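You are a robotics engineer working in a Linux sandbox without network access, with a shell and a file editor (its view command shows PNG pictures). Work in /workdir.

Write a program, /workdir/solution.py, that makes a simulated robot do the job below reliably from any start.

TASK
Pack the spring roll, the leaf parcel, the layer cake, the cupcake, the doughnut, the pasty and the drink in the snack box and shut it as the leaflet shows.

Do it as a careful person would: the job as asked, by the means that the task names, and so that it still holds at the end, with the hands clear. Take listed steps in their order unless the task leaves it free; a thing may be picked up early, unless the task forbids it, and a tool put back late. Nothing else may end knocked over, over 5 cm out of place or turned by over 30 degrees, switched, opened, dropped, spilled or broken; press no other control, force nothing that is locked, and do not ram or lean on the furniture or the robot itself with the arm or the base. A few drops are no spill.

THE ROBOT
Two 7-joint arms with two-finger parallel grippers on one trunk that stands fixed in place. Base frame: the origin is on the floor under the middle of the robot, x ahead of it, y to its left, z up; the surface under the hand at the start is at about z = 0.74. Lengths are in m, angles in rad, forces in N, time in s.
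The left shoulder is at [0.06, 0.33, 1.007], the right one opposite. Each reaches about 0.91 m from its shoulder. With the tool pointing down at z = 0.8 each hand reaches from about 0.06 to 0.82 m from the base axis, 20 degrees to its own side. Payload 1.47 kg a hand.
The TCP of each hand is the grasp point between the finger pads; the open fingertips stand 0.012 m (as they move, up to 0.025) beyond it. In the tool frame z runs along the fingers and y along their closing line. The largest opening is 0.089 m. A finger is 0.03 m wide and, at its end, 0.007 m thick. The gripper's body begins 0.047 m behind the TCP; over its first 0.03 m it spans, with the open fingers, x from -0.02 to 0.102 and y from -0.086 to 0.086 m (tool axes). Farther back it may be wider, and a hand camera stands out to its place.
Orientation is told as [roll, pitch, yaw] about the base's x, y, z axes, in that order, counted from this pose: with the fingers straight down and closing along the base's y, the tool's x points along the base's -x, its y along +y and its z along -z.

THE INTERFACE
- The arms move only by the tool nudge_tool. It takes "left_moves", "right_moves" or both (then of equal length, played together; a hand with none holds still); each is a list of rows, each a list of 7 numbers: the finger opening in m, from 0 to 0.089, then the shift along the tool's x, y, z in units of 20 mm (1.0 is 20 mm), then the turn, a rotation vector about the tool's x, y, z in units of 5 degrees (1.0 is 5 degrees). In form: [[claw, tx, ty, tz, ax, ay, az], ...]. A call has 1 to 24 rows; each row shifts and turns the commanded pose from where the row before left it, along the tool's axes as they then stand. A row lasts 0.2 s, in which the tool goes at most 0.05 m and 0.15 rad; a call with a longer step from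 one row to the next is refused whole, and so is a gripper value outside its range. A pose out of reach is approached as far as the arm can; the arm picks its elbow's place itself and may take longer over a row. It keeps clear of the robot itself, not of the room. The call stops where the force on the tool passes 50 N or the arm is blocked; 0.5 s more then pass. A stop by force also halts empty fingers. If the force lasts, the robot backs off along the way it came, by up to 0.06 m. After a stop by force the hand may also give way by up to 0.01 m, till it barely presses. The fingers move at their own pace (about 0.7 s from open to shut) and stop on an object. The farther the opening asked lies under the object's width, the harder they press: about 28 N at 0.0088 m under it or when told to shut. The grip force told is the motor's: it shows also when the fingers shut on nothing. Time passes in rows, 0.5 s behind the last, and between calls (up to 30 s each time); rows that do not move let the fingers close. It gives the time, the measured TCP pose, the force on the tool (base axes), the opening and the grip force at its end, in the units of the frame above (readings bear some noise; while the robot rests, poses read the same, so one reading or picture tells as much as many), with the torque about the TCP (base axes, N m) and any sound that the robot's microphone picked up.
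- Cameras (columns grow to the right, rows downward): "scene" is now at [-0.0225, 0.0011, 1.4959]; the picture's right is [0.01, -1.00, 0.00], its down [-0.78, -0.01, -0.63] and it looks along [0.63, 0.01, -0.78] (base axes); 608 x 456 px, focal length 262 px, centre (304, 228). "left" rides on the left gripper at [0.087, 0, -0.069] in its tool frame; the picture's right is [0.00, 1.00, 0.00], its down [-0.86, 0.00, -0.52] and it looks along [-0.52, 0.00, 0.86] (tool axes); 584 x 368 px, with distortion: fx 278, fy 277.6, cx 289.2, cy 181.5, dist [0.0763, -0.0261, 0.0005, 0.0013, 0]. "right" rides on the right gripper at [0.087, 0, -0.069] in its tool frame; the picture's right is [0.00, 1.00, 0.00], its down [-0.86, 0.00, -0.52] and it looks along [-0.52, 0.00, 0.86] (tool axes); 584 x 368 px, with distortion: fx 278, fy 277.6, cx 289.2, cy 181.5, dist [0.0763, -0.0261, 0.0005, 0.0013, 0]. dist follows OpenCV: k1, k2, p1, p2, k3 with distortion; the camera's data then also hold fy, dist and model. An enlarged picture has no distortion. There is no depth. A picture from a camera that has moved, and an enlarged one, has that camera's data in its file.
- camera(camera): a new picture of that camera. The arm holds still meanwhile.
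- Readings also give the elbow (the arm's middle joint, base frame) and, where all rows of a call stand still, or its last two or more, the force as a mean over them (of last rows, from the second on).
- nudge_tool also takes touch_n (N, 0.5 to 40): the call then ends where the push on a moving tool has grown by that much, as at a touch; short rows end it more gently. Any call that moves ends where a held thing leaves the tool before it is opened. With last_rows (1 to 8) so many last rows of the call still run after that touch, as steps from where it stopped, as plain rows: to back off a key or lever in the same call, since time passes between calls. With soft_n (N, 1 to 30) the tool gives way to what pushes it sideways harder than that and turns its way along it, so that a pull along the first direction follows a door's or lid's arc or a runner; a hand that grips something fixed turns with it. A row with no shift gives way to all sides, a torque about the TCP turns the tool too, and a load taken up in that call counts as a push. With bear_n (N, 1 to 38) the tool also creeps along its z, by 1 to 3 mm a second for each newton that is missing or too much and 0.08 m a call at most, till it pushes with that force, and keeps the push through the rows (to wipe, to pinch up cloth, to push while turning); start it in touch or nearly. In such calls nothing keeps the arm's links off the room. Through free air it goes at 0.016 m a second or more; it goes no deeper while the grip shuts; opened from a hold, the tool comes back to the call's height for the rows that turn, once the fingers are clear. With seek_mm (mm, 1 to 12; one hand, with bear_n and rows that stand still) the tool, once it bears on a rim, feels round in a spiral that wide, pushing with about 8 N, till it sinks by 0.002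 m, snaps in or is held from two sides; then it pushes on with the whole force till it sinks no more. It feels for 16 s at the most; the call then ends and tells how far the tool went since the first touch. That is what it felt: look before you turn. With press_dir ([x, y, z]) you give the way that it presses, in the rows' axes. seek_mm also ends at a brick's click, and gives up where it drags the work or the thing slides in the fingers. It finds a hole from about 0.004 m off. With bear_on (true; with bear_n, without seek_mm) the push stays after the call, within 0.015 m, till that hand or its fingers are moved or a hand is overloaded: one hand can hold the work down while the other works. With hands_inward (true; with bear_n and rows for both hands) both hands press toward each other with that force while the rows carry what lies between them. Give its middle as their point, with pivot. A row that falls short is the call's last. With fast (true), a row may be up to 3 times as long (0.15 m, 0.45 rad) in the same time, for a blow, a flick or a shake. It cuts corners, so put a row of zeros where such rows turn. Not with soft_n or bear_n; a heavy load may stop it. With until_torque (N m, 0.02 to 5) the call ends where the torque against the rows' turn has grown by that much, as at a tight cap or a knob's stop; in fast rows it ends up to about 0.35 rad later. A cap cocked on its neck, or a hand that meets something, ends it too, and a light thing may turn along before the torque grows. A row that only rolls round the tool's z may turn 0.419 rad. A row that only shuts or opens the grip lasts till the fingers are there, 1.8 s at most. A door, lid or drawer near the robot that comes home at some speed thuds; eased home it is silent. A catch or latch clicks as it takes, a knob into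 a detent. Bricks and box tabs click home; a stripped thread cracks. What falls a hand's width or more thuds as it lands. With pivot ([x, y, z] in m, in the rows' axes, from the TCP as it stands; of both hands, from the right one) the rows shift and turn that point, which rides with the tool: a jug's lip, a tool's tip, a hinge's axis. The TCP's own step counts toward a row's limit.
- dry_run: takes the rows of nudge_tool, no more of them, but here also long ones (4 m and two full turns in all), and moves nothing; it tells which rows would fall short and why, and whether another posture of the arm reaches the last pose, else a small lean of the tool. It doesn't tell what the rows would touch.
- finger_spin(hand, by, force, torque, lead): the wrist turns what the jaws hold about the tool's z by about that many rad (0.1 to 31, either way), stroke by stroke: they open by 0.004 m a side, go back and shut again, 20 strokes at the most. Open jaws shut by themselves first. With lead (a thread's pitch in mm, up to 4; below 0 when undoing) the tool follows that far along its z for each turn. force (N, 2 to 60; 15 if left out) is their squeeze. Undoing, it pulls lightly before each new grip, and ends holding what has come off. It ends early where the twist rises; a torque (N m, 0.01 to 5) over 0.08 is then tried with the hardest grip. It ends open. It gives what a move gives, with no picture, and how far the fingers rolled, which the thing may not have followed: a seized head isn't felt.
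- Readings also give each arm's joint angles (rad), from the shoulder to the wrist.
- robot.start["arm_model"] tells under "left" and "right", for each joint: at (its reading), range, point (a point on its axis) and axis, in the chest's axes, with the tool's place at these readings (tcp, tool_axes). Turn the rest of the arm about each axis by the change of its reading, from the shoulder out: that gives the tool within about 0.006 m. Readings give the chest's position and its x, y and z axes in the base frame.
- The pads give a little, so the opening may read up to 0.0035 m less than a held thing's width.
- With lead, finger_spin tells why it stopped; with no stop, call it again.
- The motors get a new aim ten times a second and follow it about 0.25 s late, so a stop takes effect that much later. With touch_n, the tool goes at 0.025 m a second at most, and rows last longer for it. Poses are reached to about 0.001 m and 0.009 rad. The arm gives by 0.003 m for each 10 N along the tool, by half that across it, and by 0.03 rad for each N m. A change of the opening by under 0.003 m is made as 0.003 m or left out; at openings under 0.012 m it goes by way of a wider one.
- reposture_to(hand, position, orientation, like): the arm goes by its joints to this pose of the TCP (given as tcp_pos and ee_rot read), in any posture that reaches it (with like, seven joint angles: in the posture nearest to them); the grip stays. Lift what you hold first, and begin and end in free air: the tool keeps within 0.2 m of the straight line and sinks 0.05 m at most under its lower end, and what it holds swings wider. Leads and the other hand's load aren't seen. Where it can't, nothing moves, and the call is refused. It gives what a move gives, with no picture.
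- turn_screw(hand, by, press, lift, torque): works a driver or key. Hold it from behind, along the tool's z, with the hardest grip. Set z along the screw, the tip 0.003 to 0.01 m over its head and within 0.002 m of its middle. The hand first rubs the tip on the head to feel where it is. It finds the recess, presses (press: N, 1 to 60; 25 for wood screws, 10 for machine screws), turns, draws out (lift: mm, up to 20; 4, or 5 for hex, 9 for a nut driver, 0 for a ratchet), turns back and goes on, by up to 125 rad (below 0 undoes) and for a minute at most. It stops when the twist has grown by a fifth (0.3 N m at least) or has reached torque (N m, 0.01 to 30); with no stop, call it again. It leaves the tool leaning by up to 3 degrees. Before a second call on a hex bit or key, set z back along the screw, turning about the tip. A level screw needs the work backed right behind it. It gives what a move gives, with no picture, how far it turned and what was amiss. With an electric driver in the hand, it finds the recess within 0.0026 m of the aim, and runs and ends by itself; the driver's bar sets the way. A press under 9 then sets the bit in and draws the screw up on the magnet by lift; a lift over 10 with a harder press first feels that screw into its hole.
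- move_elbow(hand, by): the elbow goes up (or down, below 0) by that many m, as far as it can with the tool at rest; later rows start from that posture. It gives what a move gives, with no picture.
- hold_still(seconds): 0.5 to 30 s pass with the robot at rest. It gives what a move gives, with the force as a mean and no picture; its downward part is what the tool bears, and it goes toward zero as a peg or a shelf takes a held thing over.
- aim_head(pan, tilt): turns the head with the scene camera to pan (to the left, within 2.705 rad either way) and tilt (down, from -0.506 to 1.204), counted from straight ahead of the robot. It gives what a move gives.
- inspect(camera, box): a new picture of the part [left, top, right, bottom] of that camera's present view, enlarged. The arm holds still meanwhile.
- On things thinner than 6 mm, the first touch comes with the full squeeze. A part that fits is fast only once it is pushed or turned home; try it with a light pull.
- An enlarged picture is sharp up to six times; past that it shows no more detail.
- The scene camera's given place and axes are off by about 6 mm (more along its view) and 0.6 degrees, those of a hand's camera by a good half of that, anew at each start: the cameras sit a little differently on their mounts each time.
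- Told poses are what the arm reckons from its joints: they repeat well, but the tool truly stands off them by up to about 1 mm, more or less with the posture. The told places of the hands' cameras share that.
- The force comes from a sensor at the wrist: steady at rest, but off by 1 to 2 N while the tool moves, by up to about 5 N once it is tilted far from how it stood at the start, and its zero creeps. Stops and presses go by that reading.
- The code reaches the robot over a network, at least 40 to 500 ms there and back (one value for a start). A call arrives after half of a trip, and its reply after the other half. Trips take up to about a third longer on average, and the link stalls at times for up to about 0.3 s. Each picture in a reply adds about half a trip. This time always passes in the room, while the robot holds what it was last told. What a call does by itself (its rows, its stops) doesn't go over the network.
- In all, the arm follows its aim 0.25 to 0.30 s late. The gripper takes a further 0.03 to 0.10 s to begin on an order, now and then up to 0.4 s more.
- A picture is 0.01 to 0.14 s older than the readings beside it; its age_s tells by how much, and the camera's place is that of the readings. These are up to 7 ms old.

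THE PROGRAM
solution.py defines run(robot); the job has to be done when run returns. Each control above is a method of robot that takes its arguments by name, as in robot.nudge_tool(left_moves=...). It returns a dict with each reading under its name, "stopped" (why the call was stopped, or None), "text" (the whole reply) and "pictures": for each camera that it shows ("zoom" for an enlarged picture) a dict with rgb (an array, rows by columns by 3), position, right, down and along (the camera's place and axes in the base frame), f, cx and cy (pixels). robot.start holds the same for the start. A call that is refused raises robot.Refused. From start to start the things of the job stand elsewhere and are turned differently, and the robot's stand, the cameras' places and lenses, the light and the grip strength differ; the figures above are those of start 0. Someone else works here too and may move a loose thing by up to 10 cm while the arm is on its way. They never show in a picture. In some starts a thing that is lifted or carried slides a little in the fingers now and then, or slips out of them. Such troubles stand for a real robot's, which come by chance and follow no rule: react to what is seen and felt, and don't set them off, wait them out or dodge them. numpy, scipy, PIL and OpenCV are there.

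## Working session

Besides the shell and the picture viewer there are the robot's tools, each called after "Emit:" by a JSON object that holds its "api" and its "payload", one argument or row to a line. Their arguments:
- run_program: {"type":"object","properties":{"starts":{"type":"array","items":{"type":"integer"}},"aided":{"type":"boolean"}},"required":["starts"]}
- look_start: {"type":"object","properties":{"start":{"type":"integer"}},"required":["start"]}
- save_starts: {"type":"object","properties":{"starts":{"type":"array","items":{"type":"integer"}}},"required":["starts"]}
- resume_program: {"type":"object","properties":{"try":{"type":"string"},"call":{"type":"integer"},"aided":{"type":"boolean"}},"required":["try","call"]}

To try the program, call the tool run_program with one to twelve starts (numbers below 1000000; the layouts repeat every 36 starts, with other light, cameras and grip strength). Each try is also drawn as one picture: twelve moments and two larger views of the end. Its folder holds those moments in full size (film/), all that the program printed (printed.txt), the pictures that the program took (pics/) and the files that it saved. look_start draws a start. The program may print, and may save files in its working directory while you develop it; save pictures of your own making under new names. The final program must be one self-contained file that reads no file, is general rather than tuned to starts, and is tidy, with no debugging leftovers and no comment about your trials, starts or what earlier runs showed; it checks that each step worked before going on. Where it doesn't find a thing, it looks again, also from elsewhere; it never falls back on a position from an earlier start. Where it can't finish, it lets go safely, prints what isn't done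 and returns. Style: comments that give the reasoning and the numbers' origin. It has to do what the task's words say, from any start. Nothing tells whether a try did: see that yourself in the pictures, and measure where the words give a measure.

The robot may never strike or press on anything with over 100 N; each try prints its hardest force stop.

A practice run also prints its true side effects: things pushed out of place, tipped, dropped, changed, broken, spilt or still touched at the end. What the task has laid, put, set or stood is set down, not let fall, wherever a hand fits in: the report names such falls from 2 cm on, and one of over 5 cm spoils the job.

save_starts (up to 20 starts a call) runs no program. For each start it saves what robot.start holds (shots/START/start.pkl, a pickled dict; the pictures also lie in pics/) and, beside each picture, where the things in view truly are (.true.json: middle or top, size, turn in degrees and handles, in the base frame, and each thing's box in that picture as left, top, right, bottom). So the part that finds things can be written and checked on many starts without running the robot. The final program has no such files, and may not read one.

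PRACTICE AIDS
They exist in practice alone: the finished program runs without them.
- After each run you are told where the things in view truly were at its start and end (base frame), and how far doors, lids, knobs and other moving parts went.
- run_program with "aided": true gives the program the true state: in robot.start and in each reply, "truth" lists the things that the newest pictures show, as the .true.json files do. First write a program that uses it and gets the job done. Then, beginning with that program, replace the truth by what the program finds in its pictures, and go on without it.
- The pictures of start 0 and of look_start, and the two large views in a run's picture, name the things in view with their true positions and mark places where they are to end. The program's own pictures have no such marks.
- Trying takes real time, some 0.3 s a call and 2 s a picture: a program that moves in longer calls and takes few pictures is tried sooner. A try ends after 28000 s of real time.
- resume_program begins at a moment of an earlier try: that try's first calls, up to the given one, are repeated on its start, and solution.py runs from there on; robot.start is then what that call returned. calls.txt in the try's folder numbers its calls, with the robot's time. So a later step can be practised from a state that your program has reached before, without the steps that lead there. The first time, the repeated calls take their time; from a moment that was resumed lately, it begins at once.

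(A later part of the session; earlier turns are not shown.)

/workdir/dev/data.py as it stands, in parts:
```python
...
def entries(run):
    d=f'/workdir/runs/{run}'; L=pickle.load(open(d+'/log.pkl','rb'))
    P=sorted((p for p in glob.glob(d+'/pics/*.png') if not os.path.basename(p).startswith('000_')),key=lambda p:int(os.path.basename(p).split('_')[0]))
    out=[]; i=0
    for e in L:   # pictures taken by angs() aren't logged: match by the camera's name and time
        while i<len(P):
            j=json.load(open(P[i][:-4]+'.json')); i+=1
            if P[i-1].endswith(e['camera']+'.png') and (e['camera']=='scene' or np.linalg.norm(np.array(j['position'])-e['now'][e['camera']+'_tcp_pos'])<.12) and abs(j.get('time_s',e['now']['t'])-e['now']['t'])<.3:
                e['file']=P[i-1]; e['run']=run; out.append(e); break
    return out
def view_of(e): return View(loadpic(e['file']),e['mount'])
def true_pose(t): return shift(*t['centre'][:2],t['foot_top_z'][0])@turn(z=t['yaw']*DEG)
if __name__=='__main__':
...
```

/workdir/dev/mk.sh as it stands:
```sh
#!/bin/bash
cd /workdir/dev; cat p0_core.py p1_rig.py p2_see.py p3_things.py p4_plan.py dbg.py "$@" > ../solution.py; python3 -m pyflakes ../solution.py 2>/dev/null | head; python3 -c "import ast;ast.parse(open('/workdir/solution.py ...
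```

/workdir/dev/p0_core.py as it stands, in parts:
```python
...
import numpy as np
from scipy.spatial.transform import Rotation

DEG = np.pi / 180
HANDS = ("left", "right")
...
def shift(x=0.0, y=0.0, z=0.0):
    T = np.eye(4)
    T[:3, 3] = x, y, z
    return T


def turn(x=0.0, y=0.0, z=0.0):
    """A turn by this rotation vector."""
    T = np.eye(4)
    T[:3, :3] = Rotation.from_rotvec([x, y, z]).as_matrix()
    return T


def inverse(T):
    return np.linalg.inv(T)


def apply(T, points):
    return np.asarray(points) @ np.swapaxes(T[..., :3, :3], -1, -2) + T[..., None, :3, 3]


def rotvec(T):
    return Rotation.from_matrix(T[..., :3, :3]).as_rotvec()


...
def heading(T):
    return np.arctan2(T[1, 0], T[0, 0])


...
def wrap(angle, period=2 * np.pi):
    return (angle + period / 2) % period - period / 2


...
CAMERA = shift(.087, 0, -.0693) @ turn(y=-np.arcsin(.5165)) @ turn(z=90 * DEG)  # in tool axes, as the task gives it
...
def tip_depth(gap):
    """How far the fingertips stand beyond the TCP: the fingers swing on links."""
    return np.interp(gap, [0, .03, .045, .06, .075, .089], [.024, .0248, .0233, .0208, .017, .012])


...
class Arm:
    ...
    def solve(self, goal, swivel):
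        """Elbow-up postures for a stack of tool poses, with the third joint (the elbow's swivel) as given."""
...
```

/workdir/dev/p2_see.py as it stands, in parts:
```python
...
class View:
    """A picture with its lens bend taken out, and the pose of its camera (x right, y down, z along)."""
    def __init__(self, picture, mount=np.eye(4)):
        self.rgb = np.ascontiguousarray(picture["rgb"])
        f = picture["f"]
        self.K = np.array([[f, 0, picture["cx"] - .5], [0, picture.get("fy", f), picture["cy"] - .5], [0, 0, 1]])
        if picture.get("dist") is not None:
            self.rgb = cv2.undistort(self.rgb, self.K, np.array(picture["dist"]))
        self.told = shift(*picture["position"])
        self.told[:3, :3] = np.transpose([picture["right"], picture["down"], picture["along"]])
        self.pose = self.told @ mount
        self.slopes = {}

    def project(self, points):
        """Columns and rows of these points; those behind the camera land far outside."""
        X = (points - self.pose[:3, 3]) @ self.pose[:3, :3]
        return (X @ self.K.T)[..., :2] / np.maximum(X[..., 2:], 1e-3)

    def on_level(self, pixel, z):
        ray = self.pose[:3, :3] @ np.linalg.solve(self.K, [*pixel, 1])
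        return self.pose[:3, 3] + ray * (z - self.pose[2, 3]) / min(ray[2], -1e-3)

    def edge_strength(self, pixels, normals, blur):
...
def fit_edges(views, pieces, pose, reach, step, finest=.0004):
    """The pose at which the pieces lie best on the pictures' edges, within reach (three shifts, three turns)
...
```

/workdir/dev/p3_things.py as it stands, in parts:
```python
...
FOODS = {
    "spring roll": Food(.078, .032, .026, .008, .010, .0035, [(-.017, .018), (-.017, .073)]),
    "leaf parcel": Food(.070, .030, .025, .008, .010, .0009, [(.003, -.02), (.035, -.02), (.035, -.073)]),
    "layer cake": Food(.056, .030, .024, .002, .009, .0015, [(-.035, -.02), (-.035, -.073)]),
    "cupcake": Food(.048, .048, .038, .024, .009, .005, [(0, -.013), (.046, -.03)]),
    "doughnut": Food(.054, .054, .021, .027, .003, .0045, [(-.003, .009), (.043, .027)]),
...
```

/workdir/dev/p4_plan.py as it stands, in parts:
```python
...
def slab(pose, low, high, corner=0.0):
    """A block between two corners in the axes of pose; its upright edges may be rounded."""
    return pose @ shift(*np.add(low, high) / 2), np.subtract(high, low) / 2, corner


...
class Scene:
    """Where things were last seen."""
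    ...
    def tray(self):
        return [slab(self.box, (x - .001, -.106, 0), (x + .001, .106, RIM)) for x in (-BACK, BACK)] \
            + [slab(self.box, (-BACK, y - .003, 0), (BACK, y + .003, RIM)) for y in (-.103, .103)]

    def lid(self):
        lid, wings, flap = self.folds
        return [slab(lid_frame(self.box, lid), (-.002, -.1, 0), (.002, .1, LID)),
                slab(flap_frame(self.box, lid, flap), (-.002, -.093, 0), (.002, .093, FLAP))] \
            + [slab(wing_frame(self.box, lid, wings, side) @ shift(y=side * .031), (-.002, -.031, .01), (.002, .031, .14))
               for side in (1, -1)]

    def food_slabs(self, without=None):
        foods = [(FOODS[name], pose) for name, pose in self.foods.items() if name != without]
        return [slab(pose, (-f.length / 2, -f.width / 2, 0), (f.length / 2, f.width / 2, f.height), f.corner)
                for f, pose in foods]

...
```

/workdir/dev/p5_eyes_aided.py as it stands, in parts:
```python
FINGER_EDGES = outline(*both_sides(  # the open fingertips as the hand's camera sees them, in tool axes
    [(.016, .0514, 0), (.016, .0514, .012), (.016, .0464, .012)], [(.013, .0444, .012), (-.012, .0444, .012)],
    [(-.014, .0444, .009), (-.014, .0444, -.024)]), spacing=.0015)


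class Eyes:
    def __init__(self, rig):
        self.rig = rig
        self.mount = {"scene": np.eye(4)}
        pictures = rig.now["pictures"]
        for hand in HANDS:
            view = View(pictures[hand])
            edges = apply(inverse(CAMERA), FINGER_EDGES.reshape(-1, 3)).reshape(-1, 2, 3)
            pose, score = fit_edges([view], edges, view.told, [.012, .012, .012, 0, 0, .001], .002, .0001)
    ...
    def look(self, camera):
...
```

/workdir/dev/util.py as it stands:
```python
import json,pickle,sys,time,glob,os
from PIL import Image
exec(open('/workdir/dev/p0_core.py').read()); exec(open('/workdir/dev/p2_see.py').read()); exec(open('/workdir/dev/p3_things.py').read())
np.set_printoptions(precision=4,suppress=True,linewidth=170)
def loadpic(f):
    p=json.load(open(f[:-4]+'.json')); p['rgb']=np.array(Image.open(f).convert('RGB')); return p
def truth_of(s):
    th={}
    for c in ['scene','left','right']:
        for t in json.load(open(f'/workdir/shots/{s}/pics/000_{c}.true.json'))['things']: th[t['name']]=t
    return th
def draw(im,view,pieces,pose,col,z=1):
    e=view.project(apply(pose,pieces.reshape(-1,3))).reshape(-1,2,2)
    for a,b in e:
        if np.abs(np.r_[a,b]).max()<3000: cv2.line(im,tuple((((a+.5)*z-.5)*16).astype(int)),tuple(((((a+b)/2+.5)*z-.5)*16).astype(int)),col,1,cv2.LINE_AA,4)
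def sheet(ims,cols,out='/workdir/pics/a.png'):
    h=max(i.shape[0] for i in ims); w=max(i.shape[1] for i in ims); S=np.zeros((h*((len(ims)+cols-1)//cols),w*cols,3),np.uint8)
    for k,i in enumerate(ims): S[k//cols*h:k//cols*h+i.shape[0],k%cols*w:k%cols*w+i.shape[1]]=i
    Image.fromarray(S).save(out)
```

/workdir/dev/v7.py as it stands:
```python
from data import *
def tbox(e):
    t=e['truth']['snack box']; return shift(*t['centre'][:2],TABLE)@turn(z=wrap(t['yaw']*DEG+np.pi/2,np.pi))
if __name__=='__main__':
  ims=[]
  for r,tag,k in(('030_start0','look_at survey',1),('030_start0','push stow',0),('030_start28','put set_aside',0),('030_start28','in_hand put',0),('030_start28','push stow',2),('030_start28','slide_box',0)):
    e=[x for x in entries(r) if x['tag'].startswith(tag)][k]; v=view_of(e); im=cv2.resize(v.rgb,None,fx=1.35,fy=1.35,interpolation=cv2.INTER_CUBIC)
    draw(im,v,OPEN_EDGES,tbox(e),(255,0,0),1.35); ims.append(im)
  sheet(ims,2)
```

View /workdir/pics/a.png

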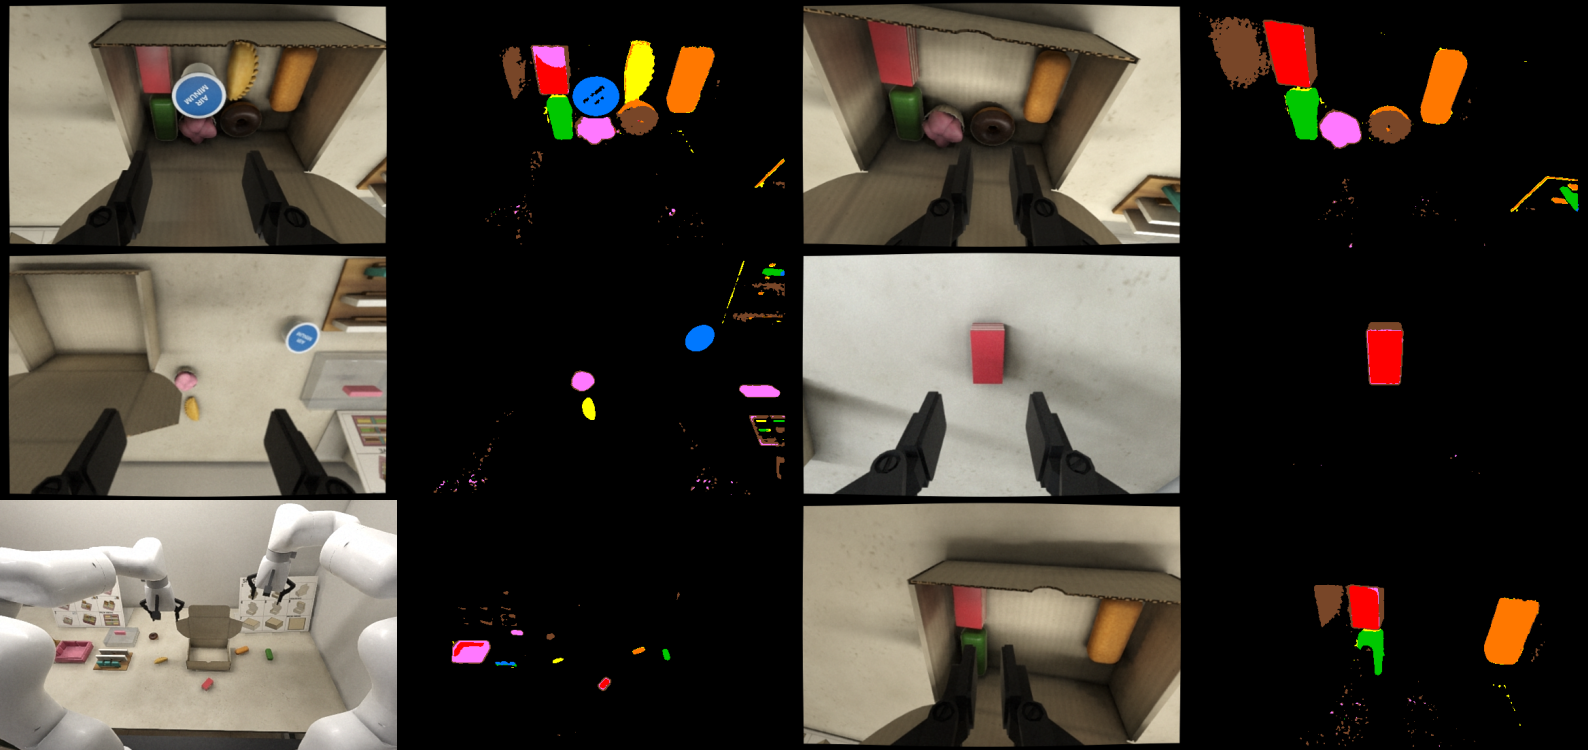

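```bash
cd /workdir/dev; python3 - <<'E'
s=open('p2_see.py').read()
s=s.replace('''        self.slopes = {}

''','''        self.slopes = {}
        self.range = lambda pose: np.linalg.norm(pose[:3, 3] - self.pose[:3, 3])

''',0)
s=s.replace('''    def on_level(self, pixel, z):
        ray = self.pose[:3, :3] @ np.linalg.solve(self.K, [*pixel, 1])
        return self.pose[:3, 3] + ray * (z - self.pose[2, 3]) / min(ray[2], -1e-3)
''','''    def on_level(self, pixels, z):
        rays = np.c_[pixels, np.ones(len(pixels))] @ (self.pose[:3, :3] @ inverse(self.K)).T
        return self.pose[:3, 3] + rays * (z - self.pose[2, 3]) / np.minimum(rays[:, 2:], -1e-3)

    def sample(self, image, points):
        """The values of a float image at a grid of points; 0 outside."""
        return cv2.remap(image, self.project(points).astype(np.float32), None, cv2.INTER_LINEAR)

    def shows(self, points, slabs, grow=0.0, short=0.0):
        """Whether a grid of points lies in the picture, with no slab in the line of sight up to short before them."""
        clear = self.sample(self.frame, points) > .99
        rays = points - self.pose[:3, 3]
        end = 1 - short / np.linalg.norm(rays, axis=-1)
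        for pose, half, _ in slabs:
            origin, ray = (self.pose[:3, 3] - pose[:3, 3]) @ pose[:3, :3], rays @ pose[:3, :3] + 1e-12
            middle, reach = -origin / ray, (half + grow) / np.abs(ray)
            clear &= np.maximum((middle - reach).max(-1), 0) > np.minimum((middle + reach).min(-1), end)
        return clear
''')
s=s.replace('''        if picture.get("dist") is not None:
            self.rgb = cv2.undistort(self.rgb, self.K, np.array(picture["dist"]))
''','''        self.frame = np.ones(self.rgb.shape[:2], np.float32)  # 1 where there is picture
        if picture.get("dist") is not None:
            self.rgb, self.frame = (cv2.undistort(image, self.K, np.array(picture["dist"])) for image in (self.rgb, self.frame))
        self.frame = cv2.erode(self.frame, np.ones((5, 5)), borderValue=0)
''')
open('p2_see.py','w').write(s)
E
cat > p5a_food.py <<'E'


# ---------------------------------------------------------------- finding the food
# A tint is (log red / green, log blue / green), counted from the table's own, which takes the camera's colour cast
# out. From light to shade each surface moves along a line of tints; these were read off close pictures.
# profile: of the part that has the colour, (height, how far it lies inside the food's outline) in mm.

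Look = namedtuple("Look", "tints profile")
PLAIN = (-.03, .08), (.13, -.27)  # the table and the card
LOOKS = {  # the surest colours first
    "leaf parcel": Look(((-.35, -.45), (-.62, -.92)), ((2, 2), (7, 0), (18, 0), (23, 2), (25, 6))),
    "drink": Look(((-.4, .43), (-.9, .6)), ((40, 4),)),
    "layer cake": Look(((.7, .13), (1.25, .2)), ((21, 0), (24, 0))),
    "spring roll": Look(((.29, -.58), (.45, -.8)), ((3, 4), (9, 0), (17, 0), (23, 4), (26, 9))),
    "pasty": Look(((.13, -.48), (.26, -.85)), ((2, 2), (8, 3), (15, 7), (20, 12))),
    "cupcake": Look(((.2, .18), (.42, .22)), ((22, 3), (30, 3), (36, 10))),
    "doughnut": Look(((.14, .02), (.5, -.3)), ((11, 0), (16, 2), (20, 6))),
}
GRID = np.stack(np.meshgrid(*[np.arange(-64, 65) * .001] * 2), -1)  # the patch that a food is measured on

Sighting = namedtuple("Sighting", "pose match share")  # how well outline and colour agree; how much of it is in view


def tints(view):
    logs = np.log(cv2.GaussianBlur(view.rgb.astype(np.float32), (0, 0), 1) + 2)
    return logs[..., ::2] - logs[..., 1:2]


def colour_masks(view, table):
    """For each food, the pixels whose tint is nearest to its line, without specks, thin fringes and holes."""
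    tint, distances = tints(view) - np.float32(table), []
    for a, b in np.float32([look.tints for look in LOOKS.values()] + [PLAIN]):
        along = np.clip((tint - a) @ (b - a) / ((b - a) @ (b - a)), 0, 1)
        distances.append(cv2.magnitude(*cv2.split(tint - a - along[..., None] * (b - a))))
    nearest, masks = np.argmin(distances, 0), {}
    for number, name in enumerate(LOOKS):
        mask = cv2.morphologyEx(np.uint8(nearest == number), cv2.MORPH_OPEN, np.ones((3, 3)))
        blobs, _ = cv2.findContours(mask, cv2.RETR_EXTERNAL, cv2.CHAIN_APPROX_SIMPLE)
        masks[name] = cv2.drawContours(np.zeros(mask.shape, np.float32), blobs, -1, 1, cv2.FILLED)
    return masks


def outside(name, points, slopes, place):
    """How far each line of sight passes outside the food that lies at place (x, y, heading). A line is given by
    its point on the table and its sideways travel for a metre of height."""
    food, (heights, insets) = FOODS[name], np.transpose(LOOKS[name].profile) / 1000
    cos, sin = np.cos(place[2]), np.sin(place[2])
    out = np.abs((points + heights[:, None, None] * slopes - place[:2]) @ [[cos, -sin], [sin, cos]]) \
        - (food.length / 2 - food.corner, food.width / 2 - food.corner)
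    distance = np.hypot(*np.maximum(out, 0).T) + np.minimum(out.max(-1), 0).T - food.corner
    return (distance + insets).min(1)


def fit_food(view, masks, name, guess, slabs, headings=(0,)):
    """Lays the food's outline on the rim of its colour, near the pose guess. Where the rim runs along something
    that may hide the food, it isn't used; what the rest leaves open stays as guessed."""
    level = np.mean(LOOKS[name].profile, 0)[0] / 1000
    patch = apply(guess, np.dstack([GRID, np.full(GRID.shape[:2], level)]))
    clear = view.shows(patch, slabs, grow=.002)
    colour = (view.sample(masks[name], patch) > .5) & clear
    count, blobs, stats, _ = cv2.connectedComponentsWithStats(np.uint8(colour))
    if count < 2:
        return Sighting(guess, 0, 0)
    colour = blobs == 1 + stats[1:, cv2.CC_STAT_AREA].argmax()
    clear &= colour | (view.sample(sum(masks.values()) - masks[name], patch) < .1)
    rim = colour & (cv2.erode(np.uint8(colour), None) == 0) & (cv2.erode(np.uint8(clear), np.ones((5, 5)), borderValue=0) > 0)
    eye = (inverse(guess) @ view.pose)[:3, 3]
    slopes = (eye[:2] - GRID) / (eye[2] - level)
    points = GRID - level * slopes

    def errors(place, start):
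        return np.r_[outside(name, points[rim], slopes[rim], place), (place - start) * [.2, .2, .005]] / .001

    starts = [np.r_[GRID[colour].mean(0) * (len(headings) > 1), angle] for angle in headings]
    place = min((least_squares(errors, start, args=[start], loss="soft_l1", x_scale=[1, 1, 30], xtol=1e-3, max_nfev=20)
                 for start in starts), key=lambda result: result.cost).x
    shape = outside(name, points.reshape(-1, 2), slopes.reshape(-1, 2), place).reshape(colour.shape) < 0
    return Sighting(guess @ shift(*place[:2]) @ turn(z=place[2]),
                    (shape & colour).sum() / ((shape & clear) | colour).sum(), (shape & clear).sum() / max(shape.sum(), 1))


def finger_slabs(tool, gap):
    """The pads, and the links that stand out behind them."""
    return [slab(tool @ turn(z=angle), (-.016, gap / 2 + .002, -.09), (.016, gap / 2 + wide, tip_depth(gap) - back))
            for angle in (0, np.pi) for wide, back in ((.008, 0), (.018, .016), (.04, .05))]
E
sed -i 's/^from scipy.spatial.transform import Rotation/from scipy.optimize import least_squares\nfrom scipy.spatial.transform import Rotation/' p0_core.py
cat > v10.py <<'E'
from data import *
from v7 import tbox
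exec(open('p4_plan.py').read()); exec(open('p5a_food.py').read())
RUNS=['030_start0','030_start28','030_start1','030_start9']
def table_tint(v,bench):
    pts=apply(bench,np.dstack([*np.meshgrid(np.linspace(-.34,.3,120),np.linspace(-.5,.38,160)),np.zeros((160,120))]))
    return np.median(v.sample(tints(v),pts)[v.shows(pts,[])],0)
def setup(r):
    E=entries(r); B=tbox(E[0]); return E,{c:table_tint(View(loadpic(f'/workdir/runs/{r}/pics/000_{c}.png')),B) for c in('left','right','scene')}
def occl(e,n):
    sc=Scene(tbox(e)); sc.foods={k:true_pose(t) for k,t in e['truth'].items() if k in FOODS and k in e['seen']}
    c=e['camera']; return sc.tray()+sc.lid()+sc.food_slabs(n)+(finger_slabs(e['aim'][c],e['gap'][c]) if c!='scene' else [])
if __name__=='__main__':
    rows=[]; rng=np.random.default_rng(0); t0=time.time()
    for r in RUNS:
        E,W=setup(r)
        for i,e in enumerate(E[:75]):
            v=view_of(e); M=colour_masks(v,W[e['camera']])
            for n in FOODS:
                if n not in e['seen'] or e['truth'][n]['tilt']>3: continue
                P=true_pose(e['truth'][n]); s=fit_food(v,M,n,P@shift(*rng.uniform(-.004,.004,2))@turn(z=rng.uniform(-.1,.1)),occl(e,n))
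                d=s.pose[:3,3]-P[:3,3]; ray=P[:3,3]-v.pose[:3,3]; u=ray[:2]/np.linalg.norm(ray[:2])
                rows.append(dict(r=r,i=i,n=n,cam=e['camera'],tag=e['tag'],dist=np.linalg.norm(ray),slope=np.linalg.norm(ray[:2])/-ray[2],match=s.match,share=s.share,d=d[:2]*1e3,rad=d[:2]@u*1e3,loc=(inverse(P)@s.pose)[:2,3]*1e3,yaw=wrap(heading(s.pose)-heading(P),np.pi)/DEG))
    pickle.dump(rows,open('rows.pkl','wb')); print(len(rows),time.time()-t0)
E
cat > v11.py <<'E'
import pickle,numpy as np
np.set_printoptions(precision=1,suppress=True,linewidth=170)
R=pickle.load(open('rows.pkl','rb'))
for lo,hi in((0,.16),(.16,.28),(.28,.6),(.6,2)):
    print('dist',lo,hi)
    for n in sorted({r['n'] for r in R}):
        X=[r for r in R if r['n']==n and lo<=r['dist']<hi and r['share']>.5]
        if not X: continue
        g=lambda k:np.array([r[k] for r in X]); er=np.linalg.norm(g('d'),axis=1)
        print('  %-12s %3d'%(n,len(X)),'match %.2f %.2f %.2f'%tuple(np.percentile(g('match'),[0,10,50])),'err',np.percentile(er,[50,90,100]),'rad %.1f'%np.median(g('rad')),'loc',np.median(g('loc'),0),'yaw',np.percentile(abs(g('yaw')),[50,90,100]) if n[0] in 'slp' else '')
E
python3 v10.py; python3 v11.py
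```

```text
1899 82.58553814888
dist 0 0.16
  cupcake        9 match 0.81 0.82 0.84 err [2.4 5.1 5.2] rad -1.8 loc [-1.5  1.6] yaw 
  doughnut      48 match 0.77 0.87 0.91 err [3.5 5.4 8.3] rad -2.9 loc [ 1.2 -1.4] yaw 
  drink          5 match 0.39 0.60 0.94 err [2.5 3.  3. ] rad -2.3 loc [-0.6 -2.4] yaw 
  layer cake    40 match 0.75 0.88 0.91 err [ 3.7  6.  20.8] rad -3.5 loc [-3.2 -0.6] yaw [2.3 5.4 7.7]
  leaf parcel   14 match 0.86 0.87 0.89 err [1.8 2.6 3. ] rad -1.4 loc [-0.4 -0.3] yaw [0.9 3.3 3.5]
  pasty         13 match 0.71 0.77 0.83 err [2.5 3.8 5.5] rad 1.3 loc [ 1.  -2.1] yaw [2.6 5.1 8.8]
  spring roll   16 match 0.83 0.84 0.87 err [2.8 4.  4.2] rad -1.4 loc [-1.   0.1] yaw [1. 5. 7.]
dist 0.16 0.28
  cupcake       14 match 0.83 0.83 0.87 err [2.1 2.3 2.4] rad -0.8 loc [-0.2  0.8] yaw 
  doughnut      34 match 0.87 0.95 0.96 err [1.5 3.3 7.1] rad -1.3 loc [0.1 0.1] yaw 
  drink         10 match 0.00 0.57 0.98 err [ 2.   9.2 48.3] rad -1.3 loc [-0.3 -1.2] yaw 
  layer cake    57 match 0.87 0.93 0.95 err [2.7 4.3 5.2] rad -2.6 loc [-2.2 -0.5] yaw [0.6 1.8 3.2]
  leaf parcel   31 match 0.89 0.91 0.94 err [2.3 5.5 7.2] rad 0.2 loc [0.7 0.4] yaw [1.4 4.6 5.5]
  pasty         13 match 0.84 0.85 0.86 err [1.8 2.5 2.6] rad 0.3 loc [ 0.1 -1.8] yaw [0.6 1.9 2.4]
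  spring roll   50 match 0.87 0.90 0.94 err [2.  4.8 5.6] rad -1.8 loc [-1.1 -0.2] yaw [1.4 2.2 2.9]
dist 0.28 0.6
  cupcake       12 match 0.86 0.89 0.92 err [3.6 6.2 7.6] rad -3.6 loc [-1.2  3.1] yaw 
  doughnut      13 match 0.94 0.95 0.96 err [4.6 5.5 5.5] rad -4.5 loc [2.1 2.2] yaw 
  drink         22 match 0.12 0.91 0.96 err [ 5.   6.9 14. ] rad -4.6 loc [ 0.6 -2.2] yaw 
  layer cake    13 match 0.92 0.94 0.95 err [6.5 7.5 7.5] rad -6.5 loc [ 5.2 -0.7] yaw [0.4 2.9 4.2]
  leaf parcel   12 match 0.88 0.90 0.94 err [3.7 6.  6.6] rad -2.9 loc [1.1 0.6] yaw [1.5 3.4 3.6]
  pasty          8 match 0.82 0.83 0.86 err [ 3.4  7.7 13.3] rad 1.2 loc [-0.5 -2.3] yaw [ 3.7 16.8 37.1]
  spring roll    6 match 0.86 0.89 0.94 err [3.  5.3 5.8] rad -3.0 loc [ 0.1 -0.7] yaw [1.2 2.2 2.6]
dist 0.6 2
  cupcake        4 match 0.81 0.82 0.82 err [ 9.2 15.3 16. ] rad 6.9 loc [ 4.  -7.5] yaw 
  doughnut       5 match 0.72 0.72 0.85 err [4.9 7.5 8.2] rad -2.3 loc [-2.8  3.8] yaw 
  drink          5 match 0.89 0.89 0.90 err [ 6.  13.1 13.2] rad 4.5 loc [0.3 5.1] yaw 
  layer cake     7 match 0.76 0.76 0.79 err [ 4.9 14.3 16. ] rad 0.9 loc [-1.4  0.8] yaw [4.9 6.2 6.5]
  leaf parcel    6 match 0.81 0.82 0.84 err [6.9 8.4 8.9] rad 4.8 loc [2.9 4.6] yaw [4.8 7.7 9.3]
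  pasty          4 match 0.54 0.54 0.62 err [10.2 14.3 14.5] rad 8.4 loc [-1.4  8.5] yaw [12.3 14.5 14.8]
  spring roll    4 match 0.63 0.63 0.66 err [ 8.9 10.4 10.5] rad 6.0 loc [ 7.8 -2.2] yaw [10.9 12.1 12.2]
```

```bash
cd /workdir/dev; cat > v12.py <<'E'
from v10 import *
src=open('p5_eyes_aided.py').read(); exec(src[:src.index('class Eyes')])
def mount_of(view,FE=FINGER_EDGES):
    edges = apply(inverse(CAMERA), FE.reshape(-1, 3)).reshape(-1, 2, 3)
    pose, score = fit_edges([view], edges, view.told, [.012, .012, .012, 0, 0, .001], .002, .0001)
    return inverse(pose) @ view.told,score
if __name__=='__main__':
    X=[]
    for s in range(36):
        for h in HANDS:
            M,sc=mount_of(View(loadpic(f'/workdir/shots/{s}/pics/000_{h}.png'))); X.append([*M[:3,3]*1e3,*rotvec(M)/DEG,sc])
    X=np.array(X); print('mean',X.mean(0),'\nstd',X.std(0),'\nmin',X.min(0),'\nmax',X.max(0))
    R=pickle.load(open('rows.pkl','rb'))
    for r in RUNS:
        E=entries(r)
        for h in HANDS:
            Z=[x for x in R if x['r']==r and x['cam']==h and x['share']>.85 and x['match']>.85 and x['n'] in('drink','layer cake','doughnut','leaf parcel','spring roll') and not x['tag'].startswith('in_hand')]
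            obs=[]
            for x in Z:
                e=E[x['i']]; v=view_of(e); t=e['truth'][x['n']]; z=t['foot_top_z'][0]+np.mean(LOOKS[x['n']].profile,0)[0]/1e3; p=np.r_[t['centre'][:2],z]
                obs.append((v.pose,p,p+np.r_[x['d']/1e3,0]))
            def res(m):
                M=shift(*m[:3]/1e3)@turn(*m[3:]*DEG); o=[]
                for P,p,q in obs:
                    a=inverse(P@M)@np.r_[p,1]; b=inverse(P)@np.r_[q,1]; o+=list((a[:2]/a[2]-b[:2]/b[2])*a[2]*1e3)
                return np.r_[o,m[:3]/5,m[3:]/.5]
            f=least_squares(res,np.zeros(6),loss='soft_l1'); M=[e for e in E if e['camera']==h][0]['mount']
            print(r,h,len(Z),'finger',(M[:3,3]*1e3).round(1),(rotvec(M)/DEG).round(2),'more',f.x.round(2),'rms %.1f -> %.1f'%(res(np.zeros(6)).std(),f.fun.std()))
E
python3 v12.py
```

```text
mean [ 0.1483 -0.6661  0.9045  0.      0.     -0.0394  0.8595] 
std [2.0759 1.8824 3.5989 0.     0.     0.2059 0.0387] 
min [-4.4231 -4.7473 -7.25   -0.     -0.     -0.5109  0.7673] 
max [5.812  3.1727 8.8125 0.     0.     0.3406 0.9459]
030_start0 left 36 finger [ 0.9 -1.4 -1.8] [ 0.    0.   -0.11] more [ 1.39  2.34 -1.74  0.12 -0.51  0.31] rms 1.6 -> 1.0
030_start0 right 17 finger [ 1.2 -2.8  3.3] [-0.  0.  0.] more [ 0.62  0.88 -0.94 -0.23 -0.08  0.04] rms 1.2 -> 0.7
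030_start28 left 23 finger [-0.6 -2.1 -6.4] [ 0.    0.   -0.23] more [-0.1   1.42 -1.96  0.29 -0.   -0.33] rms 1.2 -> 1.0
030_start28 right 30 finger [ 1.1 -0.7  0.6] [ 0.    0.   -0.23] more [ 0.16  1.98 -2.84  0.12 -0.18 -0.16] rms 1.7 -> 1.0
030_start1 left 28 finger [-1.1 -3.1 -1.1] [-0.    0.   -0.23] more [-0.35 -0.43 -1.96 -0.29 -0.03  0.3 ] rms 1.0 -> 0.7
030_start1 right 21 finger [2.9 3.2 4.7] [ 0.   -0.   -0.28] more [-0.71  1.62 -0.63 -0.18  0.32  0.24] rms 1.5 -> 1.0
030_start9 left 38 finger [-2.7  1.   0.7] [-0.   -0.   -0.06] more [ 1.37  3.93  0.23  0.6  -0.36  0.29] rms 1.1 -> 0.4
030_start9 right 14 finger [3.  1.3 3. ] [-0.    0.   -0.06] more [ 0.31  1.37 -1.6   0.1  -0.07 -0.15] rms 0.9 -> 0.6
```

```bash
cd /workdir/dev; python3 - <<'E'
s=open('p5_eyes_aided.py').read()
s=s.replace('''    [(.016, .0514, 0), (.016, .0514, .012), (.016, .0464, .012)], [(.013, .0444, .012), (-.012, .0444, .012)],
    [(-.014, .0444, .009), (-.014, .0444, -.024)]), spacing=.0015)''','''    [(.016, .0514, -.001), (.016, .0514, .0105), (.016, .0464, .0105)], [(.013, .0444, .0105), (-.012, .0444, .0105)],
    [(-.014, .0444, .008), (-.014, .0444, -.025)]), spacing=.0015)''')
open('p5_eyes_aided.py','w').write(s)
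s=open('data.py').read()
s=s.replace("    return out\n","""    M={h:mount_of(View(loadpic(f'{d}/pics/000_{h}.png'))) for h in HANDS}
    for e in out: e['mount']=M.get(e['camera'],np.eye(4))
    return out
src=open('/workdir/dev/p5_eyes_aided.py').read(); exec(src[:src.index('class Eyes')])
def mount_of(view):
    edges = apply(inverse(CAMERA), FINGER_EDGES.reshape(-1, 3)).reshape(-1, 2, 3)
    pose, score = fit_edges([view], edges, view.told, [.012, .012, .012, 0, 0, .001], .002, .0001)
    return inverse(pose) @ view.told
""")
open('data.py','w').write(s)
E
cat > v13.py <<'E'
from v10 import *
# rim rays in the true food frame
def rim_rays(view,masks,name,guess,slabs):
    level = np.mean(LOOKS[name].profile, 0)[0] / 1000
    patch = apply(guess, np.dstack([GRID, np.full(GRID.shape[:2], level)]))
    clear = view.shows(patch, slabs, grow=.002)
    colour = (view.sample(masks[name], patch) > .5) & clear
    count, blobs, stats, _ = cv2.connectedComponentsWithStats(np.uint8(colour))
    if count < 2: return None
    colour = blobs == 1 + stats[1:, cv2.CC_STAT_AREA].argmax()
    clear &= colour | (view.sample(sum(masks.values()) - masks[name], patch) < .1)
    rim = colour & (cv2.erode(np.uint8(colour), None) == 0) & (cv2.erode(np.uint8(clear), np.ones((5, 5)), borderValue=0) > 0)
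    eye = (inverse(guess) @ view.pose)[:3, 3]
    slopes = (eye[:2] - GRID) / (eye[2] - level)
    points = GRID - level * slopes
    return points[rim],slopes[rim]
D={n:[] for n in FOODS}
for r in RUNS:
    E,W=setup(r); cnt={}
    for i,e in enumerate(E):
        if e['camera']=='scene': continue
        v=view_of(e); M=None
        for n in FOODS:
            if n not in e['seen'] or e['truth'][n]['tilt']>3: continue
            P=true_pose(e['truth'][n])
            if np.linalg.norm(P[:3,3]-v.pose[:3,3])>.42 or cnt.get(n,0)>45: continue
            M=M or colour_masks(v,W[e['camera']]); x=rim_rays(v,M,n,P,occl(e,n))
            if x and len(x[0])>70: D[n].append(x); cnt[n]=cnt.get(n,0)+1
pickle.dump(D,open('rims.pkl','wb')); print({n:len(x) for n,x in D.items()})
E
python3 v13.py; cat > v14.py <<'E'
from v10 import *
D=pickle.load(open('rims.pkl','rb')); ims=[]
for n in LOOKS:
    P=np.concatenate([x[0] for x in D[n]]); S=np.concatenate([x[1] for x in D[n]]); pr=np.array(LOOKS[n].profile,float); old=LOOKS[n]
    def res(x):
        LOOKS[n]=old._replace(profile=x.reshape(-1,2)); return np.r_[outside(n,P[::3],S[::3],np.zeros(3))*1e3,(x-pr.ravel())*3]
    f=least_squares(res,pr.ravel(),loss='soft_l1'); print(n,f.x.round(1).reshape(-1,2).tolist(),'mad %.2f -> %.2f'%(np.median(abs(res(pr.ravel()))),np.median(abs(res(f.x)))))
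    im=np.zeros((400,400),np.float32); z=np.mean(pr[:,0])/1e3; q=((P+z*S)*4000+200).astype(int).clip(0,399); np.add.at(im,(q[:,1],q[:,0]),1); ims.append(np.dstack([np.clip(cv2.GaussianBlur(im,(0,0),1)*300,0,255).astype(np.uint8)]*3)[70:330])
sheet(ims,4)
E
python3 v14.py
```

```text
{'spring roll': 83, 'leaf parcel': 60, 'layer cake': 72, 'cupcake': 34, 'doughnut': 120, 'pasty': 41, 'drink': 73}
leaf parcel [[1.8, 2.7], [6.5, 1.5], [17.2, 1.0], [20.5, 2.2], [24.1, 7.5]] mad 1.25 -> 0.75
drink [[39.5, 4.5]] mad 1.14 -> 0.93
layer cake [[22.8, 0.9], [21.5, 0.7]] mad 1.15 -> 0.67
spring roll [[2.2, 3.7], [11.0, 1.2], [21.4, 3.2], [21.8, 4.1], [24.4, 9.2]] mad 1.36 -> 0.83
pasty [[7.1, 2.4], [7.5, 1.8], [13.9, 8.9], [23.6, 12.8]] mad 2.28 -> 1.74
cupcake [[22.1, 2.5], [31.3, 4.7], [43.3, 16.9]] mad 1.61 -> 1.39
doughnut [[11.5, 1.6], [14.8, 2.2], [18.9, 5.5]] mad 1.21 -> 0.80
```

View /workdir/pics/a.png

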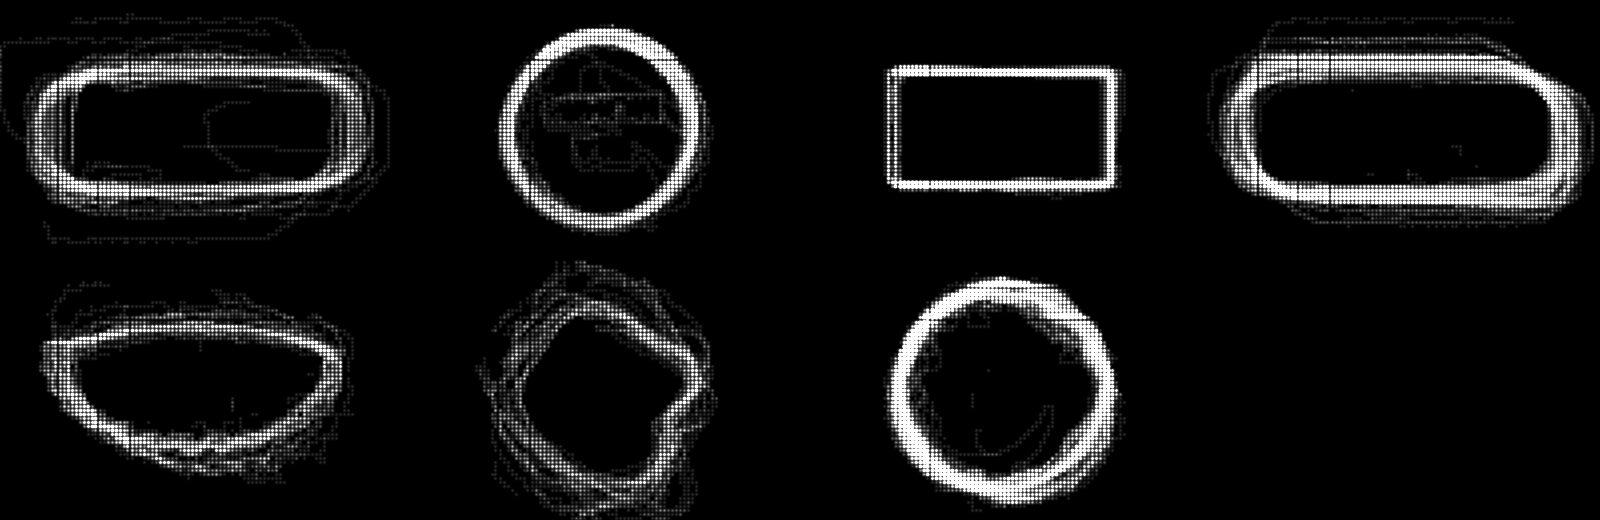

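```bash
cd /workdir/dev; python3 - <<'E'
s=open('p5a_food.py').read()
i=s.index('    "leaf parcel": Look'); j=s.index('}\nGRID')
s=s[:i]+'''    "leaf parcel": Look(((-.35, -.45), (-.62, -.92)), ((2, 3), (7, 1.5), (17, 1), (21, 2.5), (24, 7))),
    "drink": Look(((-.3, .35), (-.9, .6)), ((40, 4),)),
    "layer cake": Look(((.7, .13), (1.25, .2)), ((23, 1),)),
    "spring roll": Look(((.29, -.58), (.45, -.8)), ((2, 4), (11, 1), (21, 3), (24, 9))),
    "pasty": Look(((.13, -.48), (.26, -.85)), ((7, 2), (14, 8), (21, 12))),
    "cupcake": Look(((.2, .18), (.42, .22)), ((22, 2), (31, 4), (38, 12))),
    "doughnut": Look(((.14, .02), (.5, -.3)), ((11, 1.5), (15, 2), (19, 5.5))),
'''+s[j:]
open('p5a_food.py','w').write(s)
E
(python3 v8.py > /tmp/a.txt &  python3 v10.py; python3 v11.py | head -24; wait; cat /tmp/a.txt)
```

```text
1899 79.17076754570007
dist 0 0.16
  cupcake        9 match 0.81 0.82 0.85 err [2.3 4.4 4.5] rad 0.6 loc [0.2 2.1] yaw 
  doughnut      47 match 0.81 0.94 0.95 err [1.2 2.4 3.2] rad 0.1 loc [-0.8 -0.1] yaw 
  drink          5 match 0.75 0.83 0.96 err [1.1 2.7 3.7] rad -0.4 loc [-0.7 -0.7] yaw 
  layer cake    40 match 0.51 0.87 0.91 err [ 1.2  2.1 39.5] rad -0.2 loc [ 0.  -0.7] yaw [ 0.7  2.7 89.8]
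  leaf parcel   13 match 0.92 0.93 0.94 err [1.2 1.8 2. ] rad -0.8 loc [-0.8  0.1] yaw [0.5 0.8 1.3]
  pasty         12 match 0.71 0.80 0.83 err [2.1 3.8 4.1] rad 0.4 loc [ 0.3 -2. ] yaw [ 1.8  6.7 14.2]
  spring roll   14 match 0.92 0.93 0.94 err [1.3 2.  2. ] rad -0.7 loc [0.5 0.1] yaw [0.5 1.4 1.9]
dist 0.16 0.28
  cupcake       14 match 0.83 0.83 0.86 err [1.9 2.1 2.9] rad 1.0 loc [1.2 1. ] yaw 
  doughnut      36 match 0.92 0.93 0.94 err [0.8 1.7 4.5] rad -0.1 loc [-0.1 -0.1] yaw 
  drink         10 match 0.58 0.75 0.94 err [1.2 3.9 6.5] rad 0.0 loc [ 0.3 -0.1] yaw 
  layer cake    58 match 0.84 0.89 0.92 err [0.8 1.7 2.4] rad 0.4 loc [ 0.4 -0.3] yaw [0.3 1.7 4.4]
  leaf parcel   34 match 0.84 0.90 0.93 err [1.4 5.2 6. ] rad 0.5 loc [0.3 0.3] yaw [0.9 2.7 3. ]
  pasty         16 match 0.81 0.85 0.87 err [1.8 2.4 2.6] rad 0.6 loc [-0.2 -1.8] yaw [0.7 5.7 9.8]
  spring roll   52 match 0.89 0.92 0.94 err [1.4 2.5 3.8] rad -0.4 loc [0.2 0.3] yaw [0.7 1.4 1.8]
dist 0.28 0.6
  cupcake       12 match 0.85 0.88 0.91 err [1.5 3.  5.9] rad 0.5 loc [ 0.9 -0.2] yaw 
  doughnut      14 match 0.93 0.94 0.97 err [0.9 2.3 3. ] rad -0.6 loc [0.8 0.1] yaw 
  drink         24 match 0.64 0.92 0.94 err [ 2.1  3.7 13.9] rad -0.2 loc [-0.9 -0.4] yaw 
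  layer cake    14 match 0.81 0.83 0.89 err [2.5 3.8 6. ] rad -2.2 loc [ 2.1 -0.4] yaw [0.7 1.4 2.4]
  leaf parcel   12 match 0.89 0.91 0.94 err [1.5 3.6 6. ] rad -0.9 loc [0.2 0.6] yaw [0.4 0.9 3.2]
  pasty         10 match 0.82 0.83 0.86 err [1.9 2.9 3.2] rad -0.6 loc [ 0.3 -1.1] yaw [1.7 3.4 6.7]
  spring roll    7 match 0.93 0.93 0.94 err [1.9 3.9 6. ] rad -1.0 loc [0.8 0.6] yaw [0.3 1.2 1.6]
front top     1329 at0 0.37 max 0.47 x 1 z -1 | 0.11 0.13 0.17 0.31 0.37 0.37 0.45 0.22 0.07 0.03 0.01
front foot    1974 at0 0.77 max 0.78 x -1 z 3 | 0.40 0.47 0.46 0.47 0.63 0.77 0.63 0.45 0.33 0.22 0.16
front corner  1183 at0 0.69 max 0.72 x -1 y 2 | 0.10 0.15 0.32 0.63 0.71 0.69 0.52 0.34 0.23 0.12 0.08
rim out       2270 at0 0.30 max 0.55 y -5 z 0 | 0.55 0.39 0.17 0.10 0.19 0.30 0.34 0.23 0.10 0.05 0.03
rim in        2325 at0 0.55 max 0.55 y 0 z 0 | 0.03 0.05 0.15 0.33 0.50 0.55 0.38 0.17 0.10 0.19 0.30
floor side    2029 at0 0.43 max 0.46 y 1 z -3 | 0.20 0.24 0.30 0.38 0.43 0.43 0.39 0.35 0.32 0.29 0.25
floor back    1734 at0 0.43 max 0.50 x -2 z -4 | 0.44 0.43 0.41 0.41 0.42 0.43 0.45 0.48 0.49 0.47 0.43
inner corner  925 at0 0.49 max 0.59 x -2 y 2 | 0.51 0.52 0.49 0.46 0.46 0.49 0.50 0.51 0.50 0.47 0.43
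side foot     1891 at0 0.34 max 0.41 y -2 z -4 | 0.26 0.28 0.30 0.34 0.36 0.34 0.32 0.29 0.28 0.26 0.22
back foot     1722 at0 0.47 max 0.50 x -3 z -2 | 0.46 0.48 0.47 0.47 0.48 0.47 0.44 0.43 0.42 0.41 0.39
back corner   557 at0 0.46 max 0.56 x 2 y 1 | 0.23 0.26 0.29 0.35 0.41 0.46 0.48 0.45 0.42 0.43 0.44
wing low      483 at0 0.26 max 0.50 x 1 y -3 | 0.01 0.02 0.03 0.07 0.15 0.26 0.38 0.45 0.46 0.40 0.31
wing edge     42 at0 0.78 max 0.83 x 0 y 1 | 0.34 0.39 0.49 0.61 0.73 0.78 0.75 0.71 0.65 0.61 0.58
```

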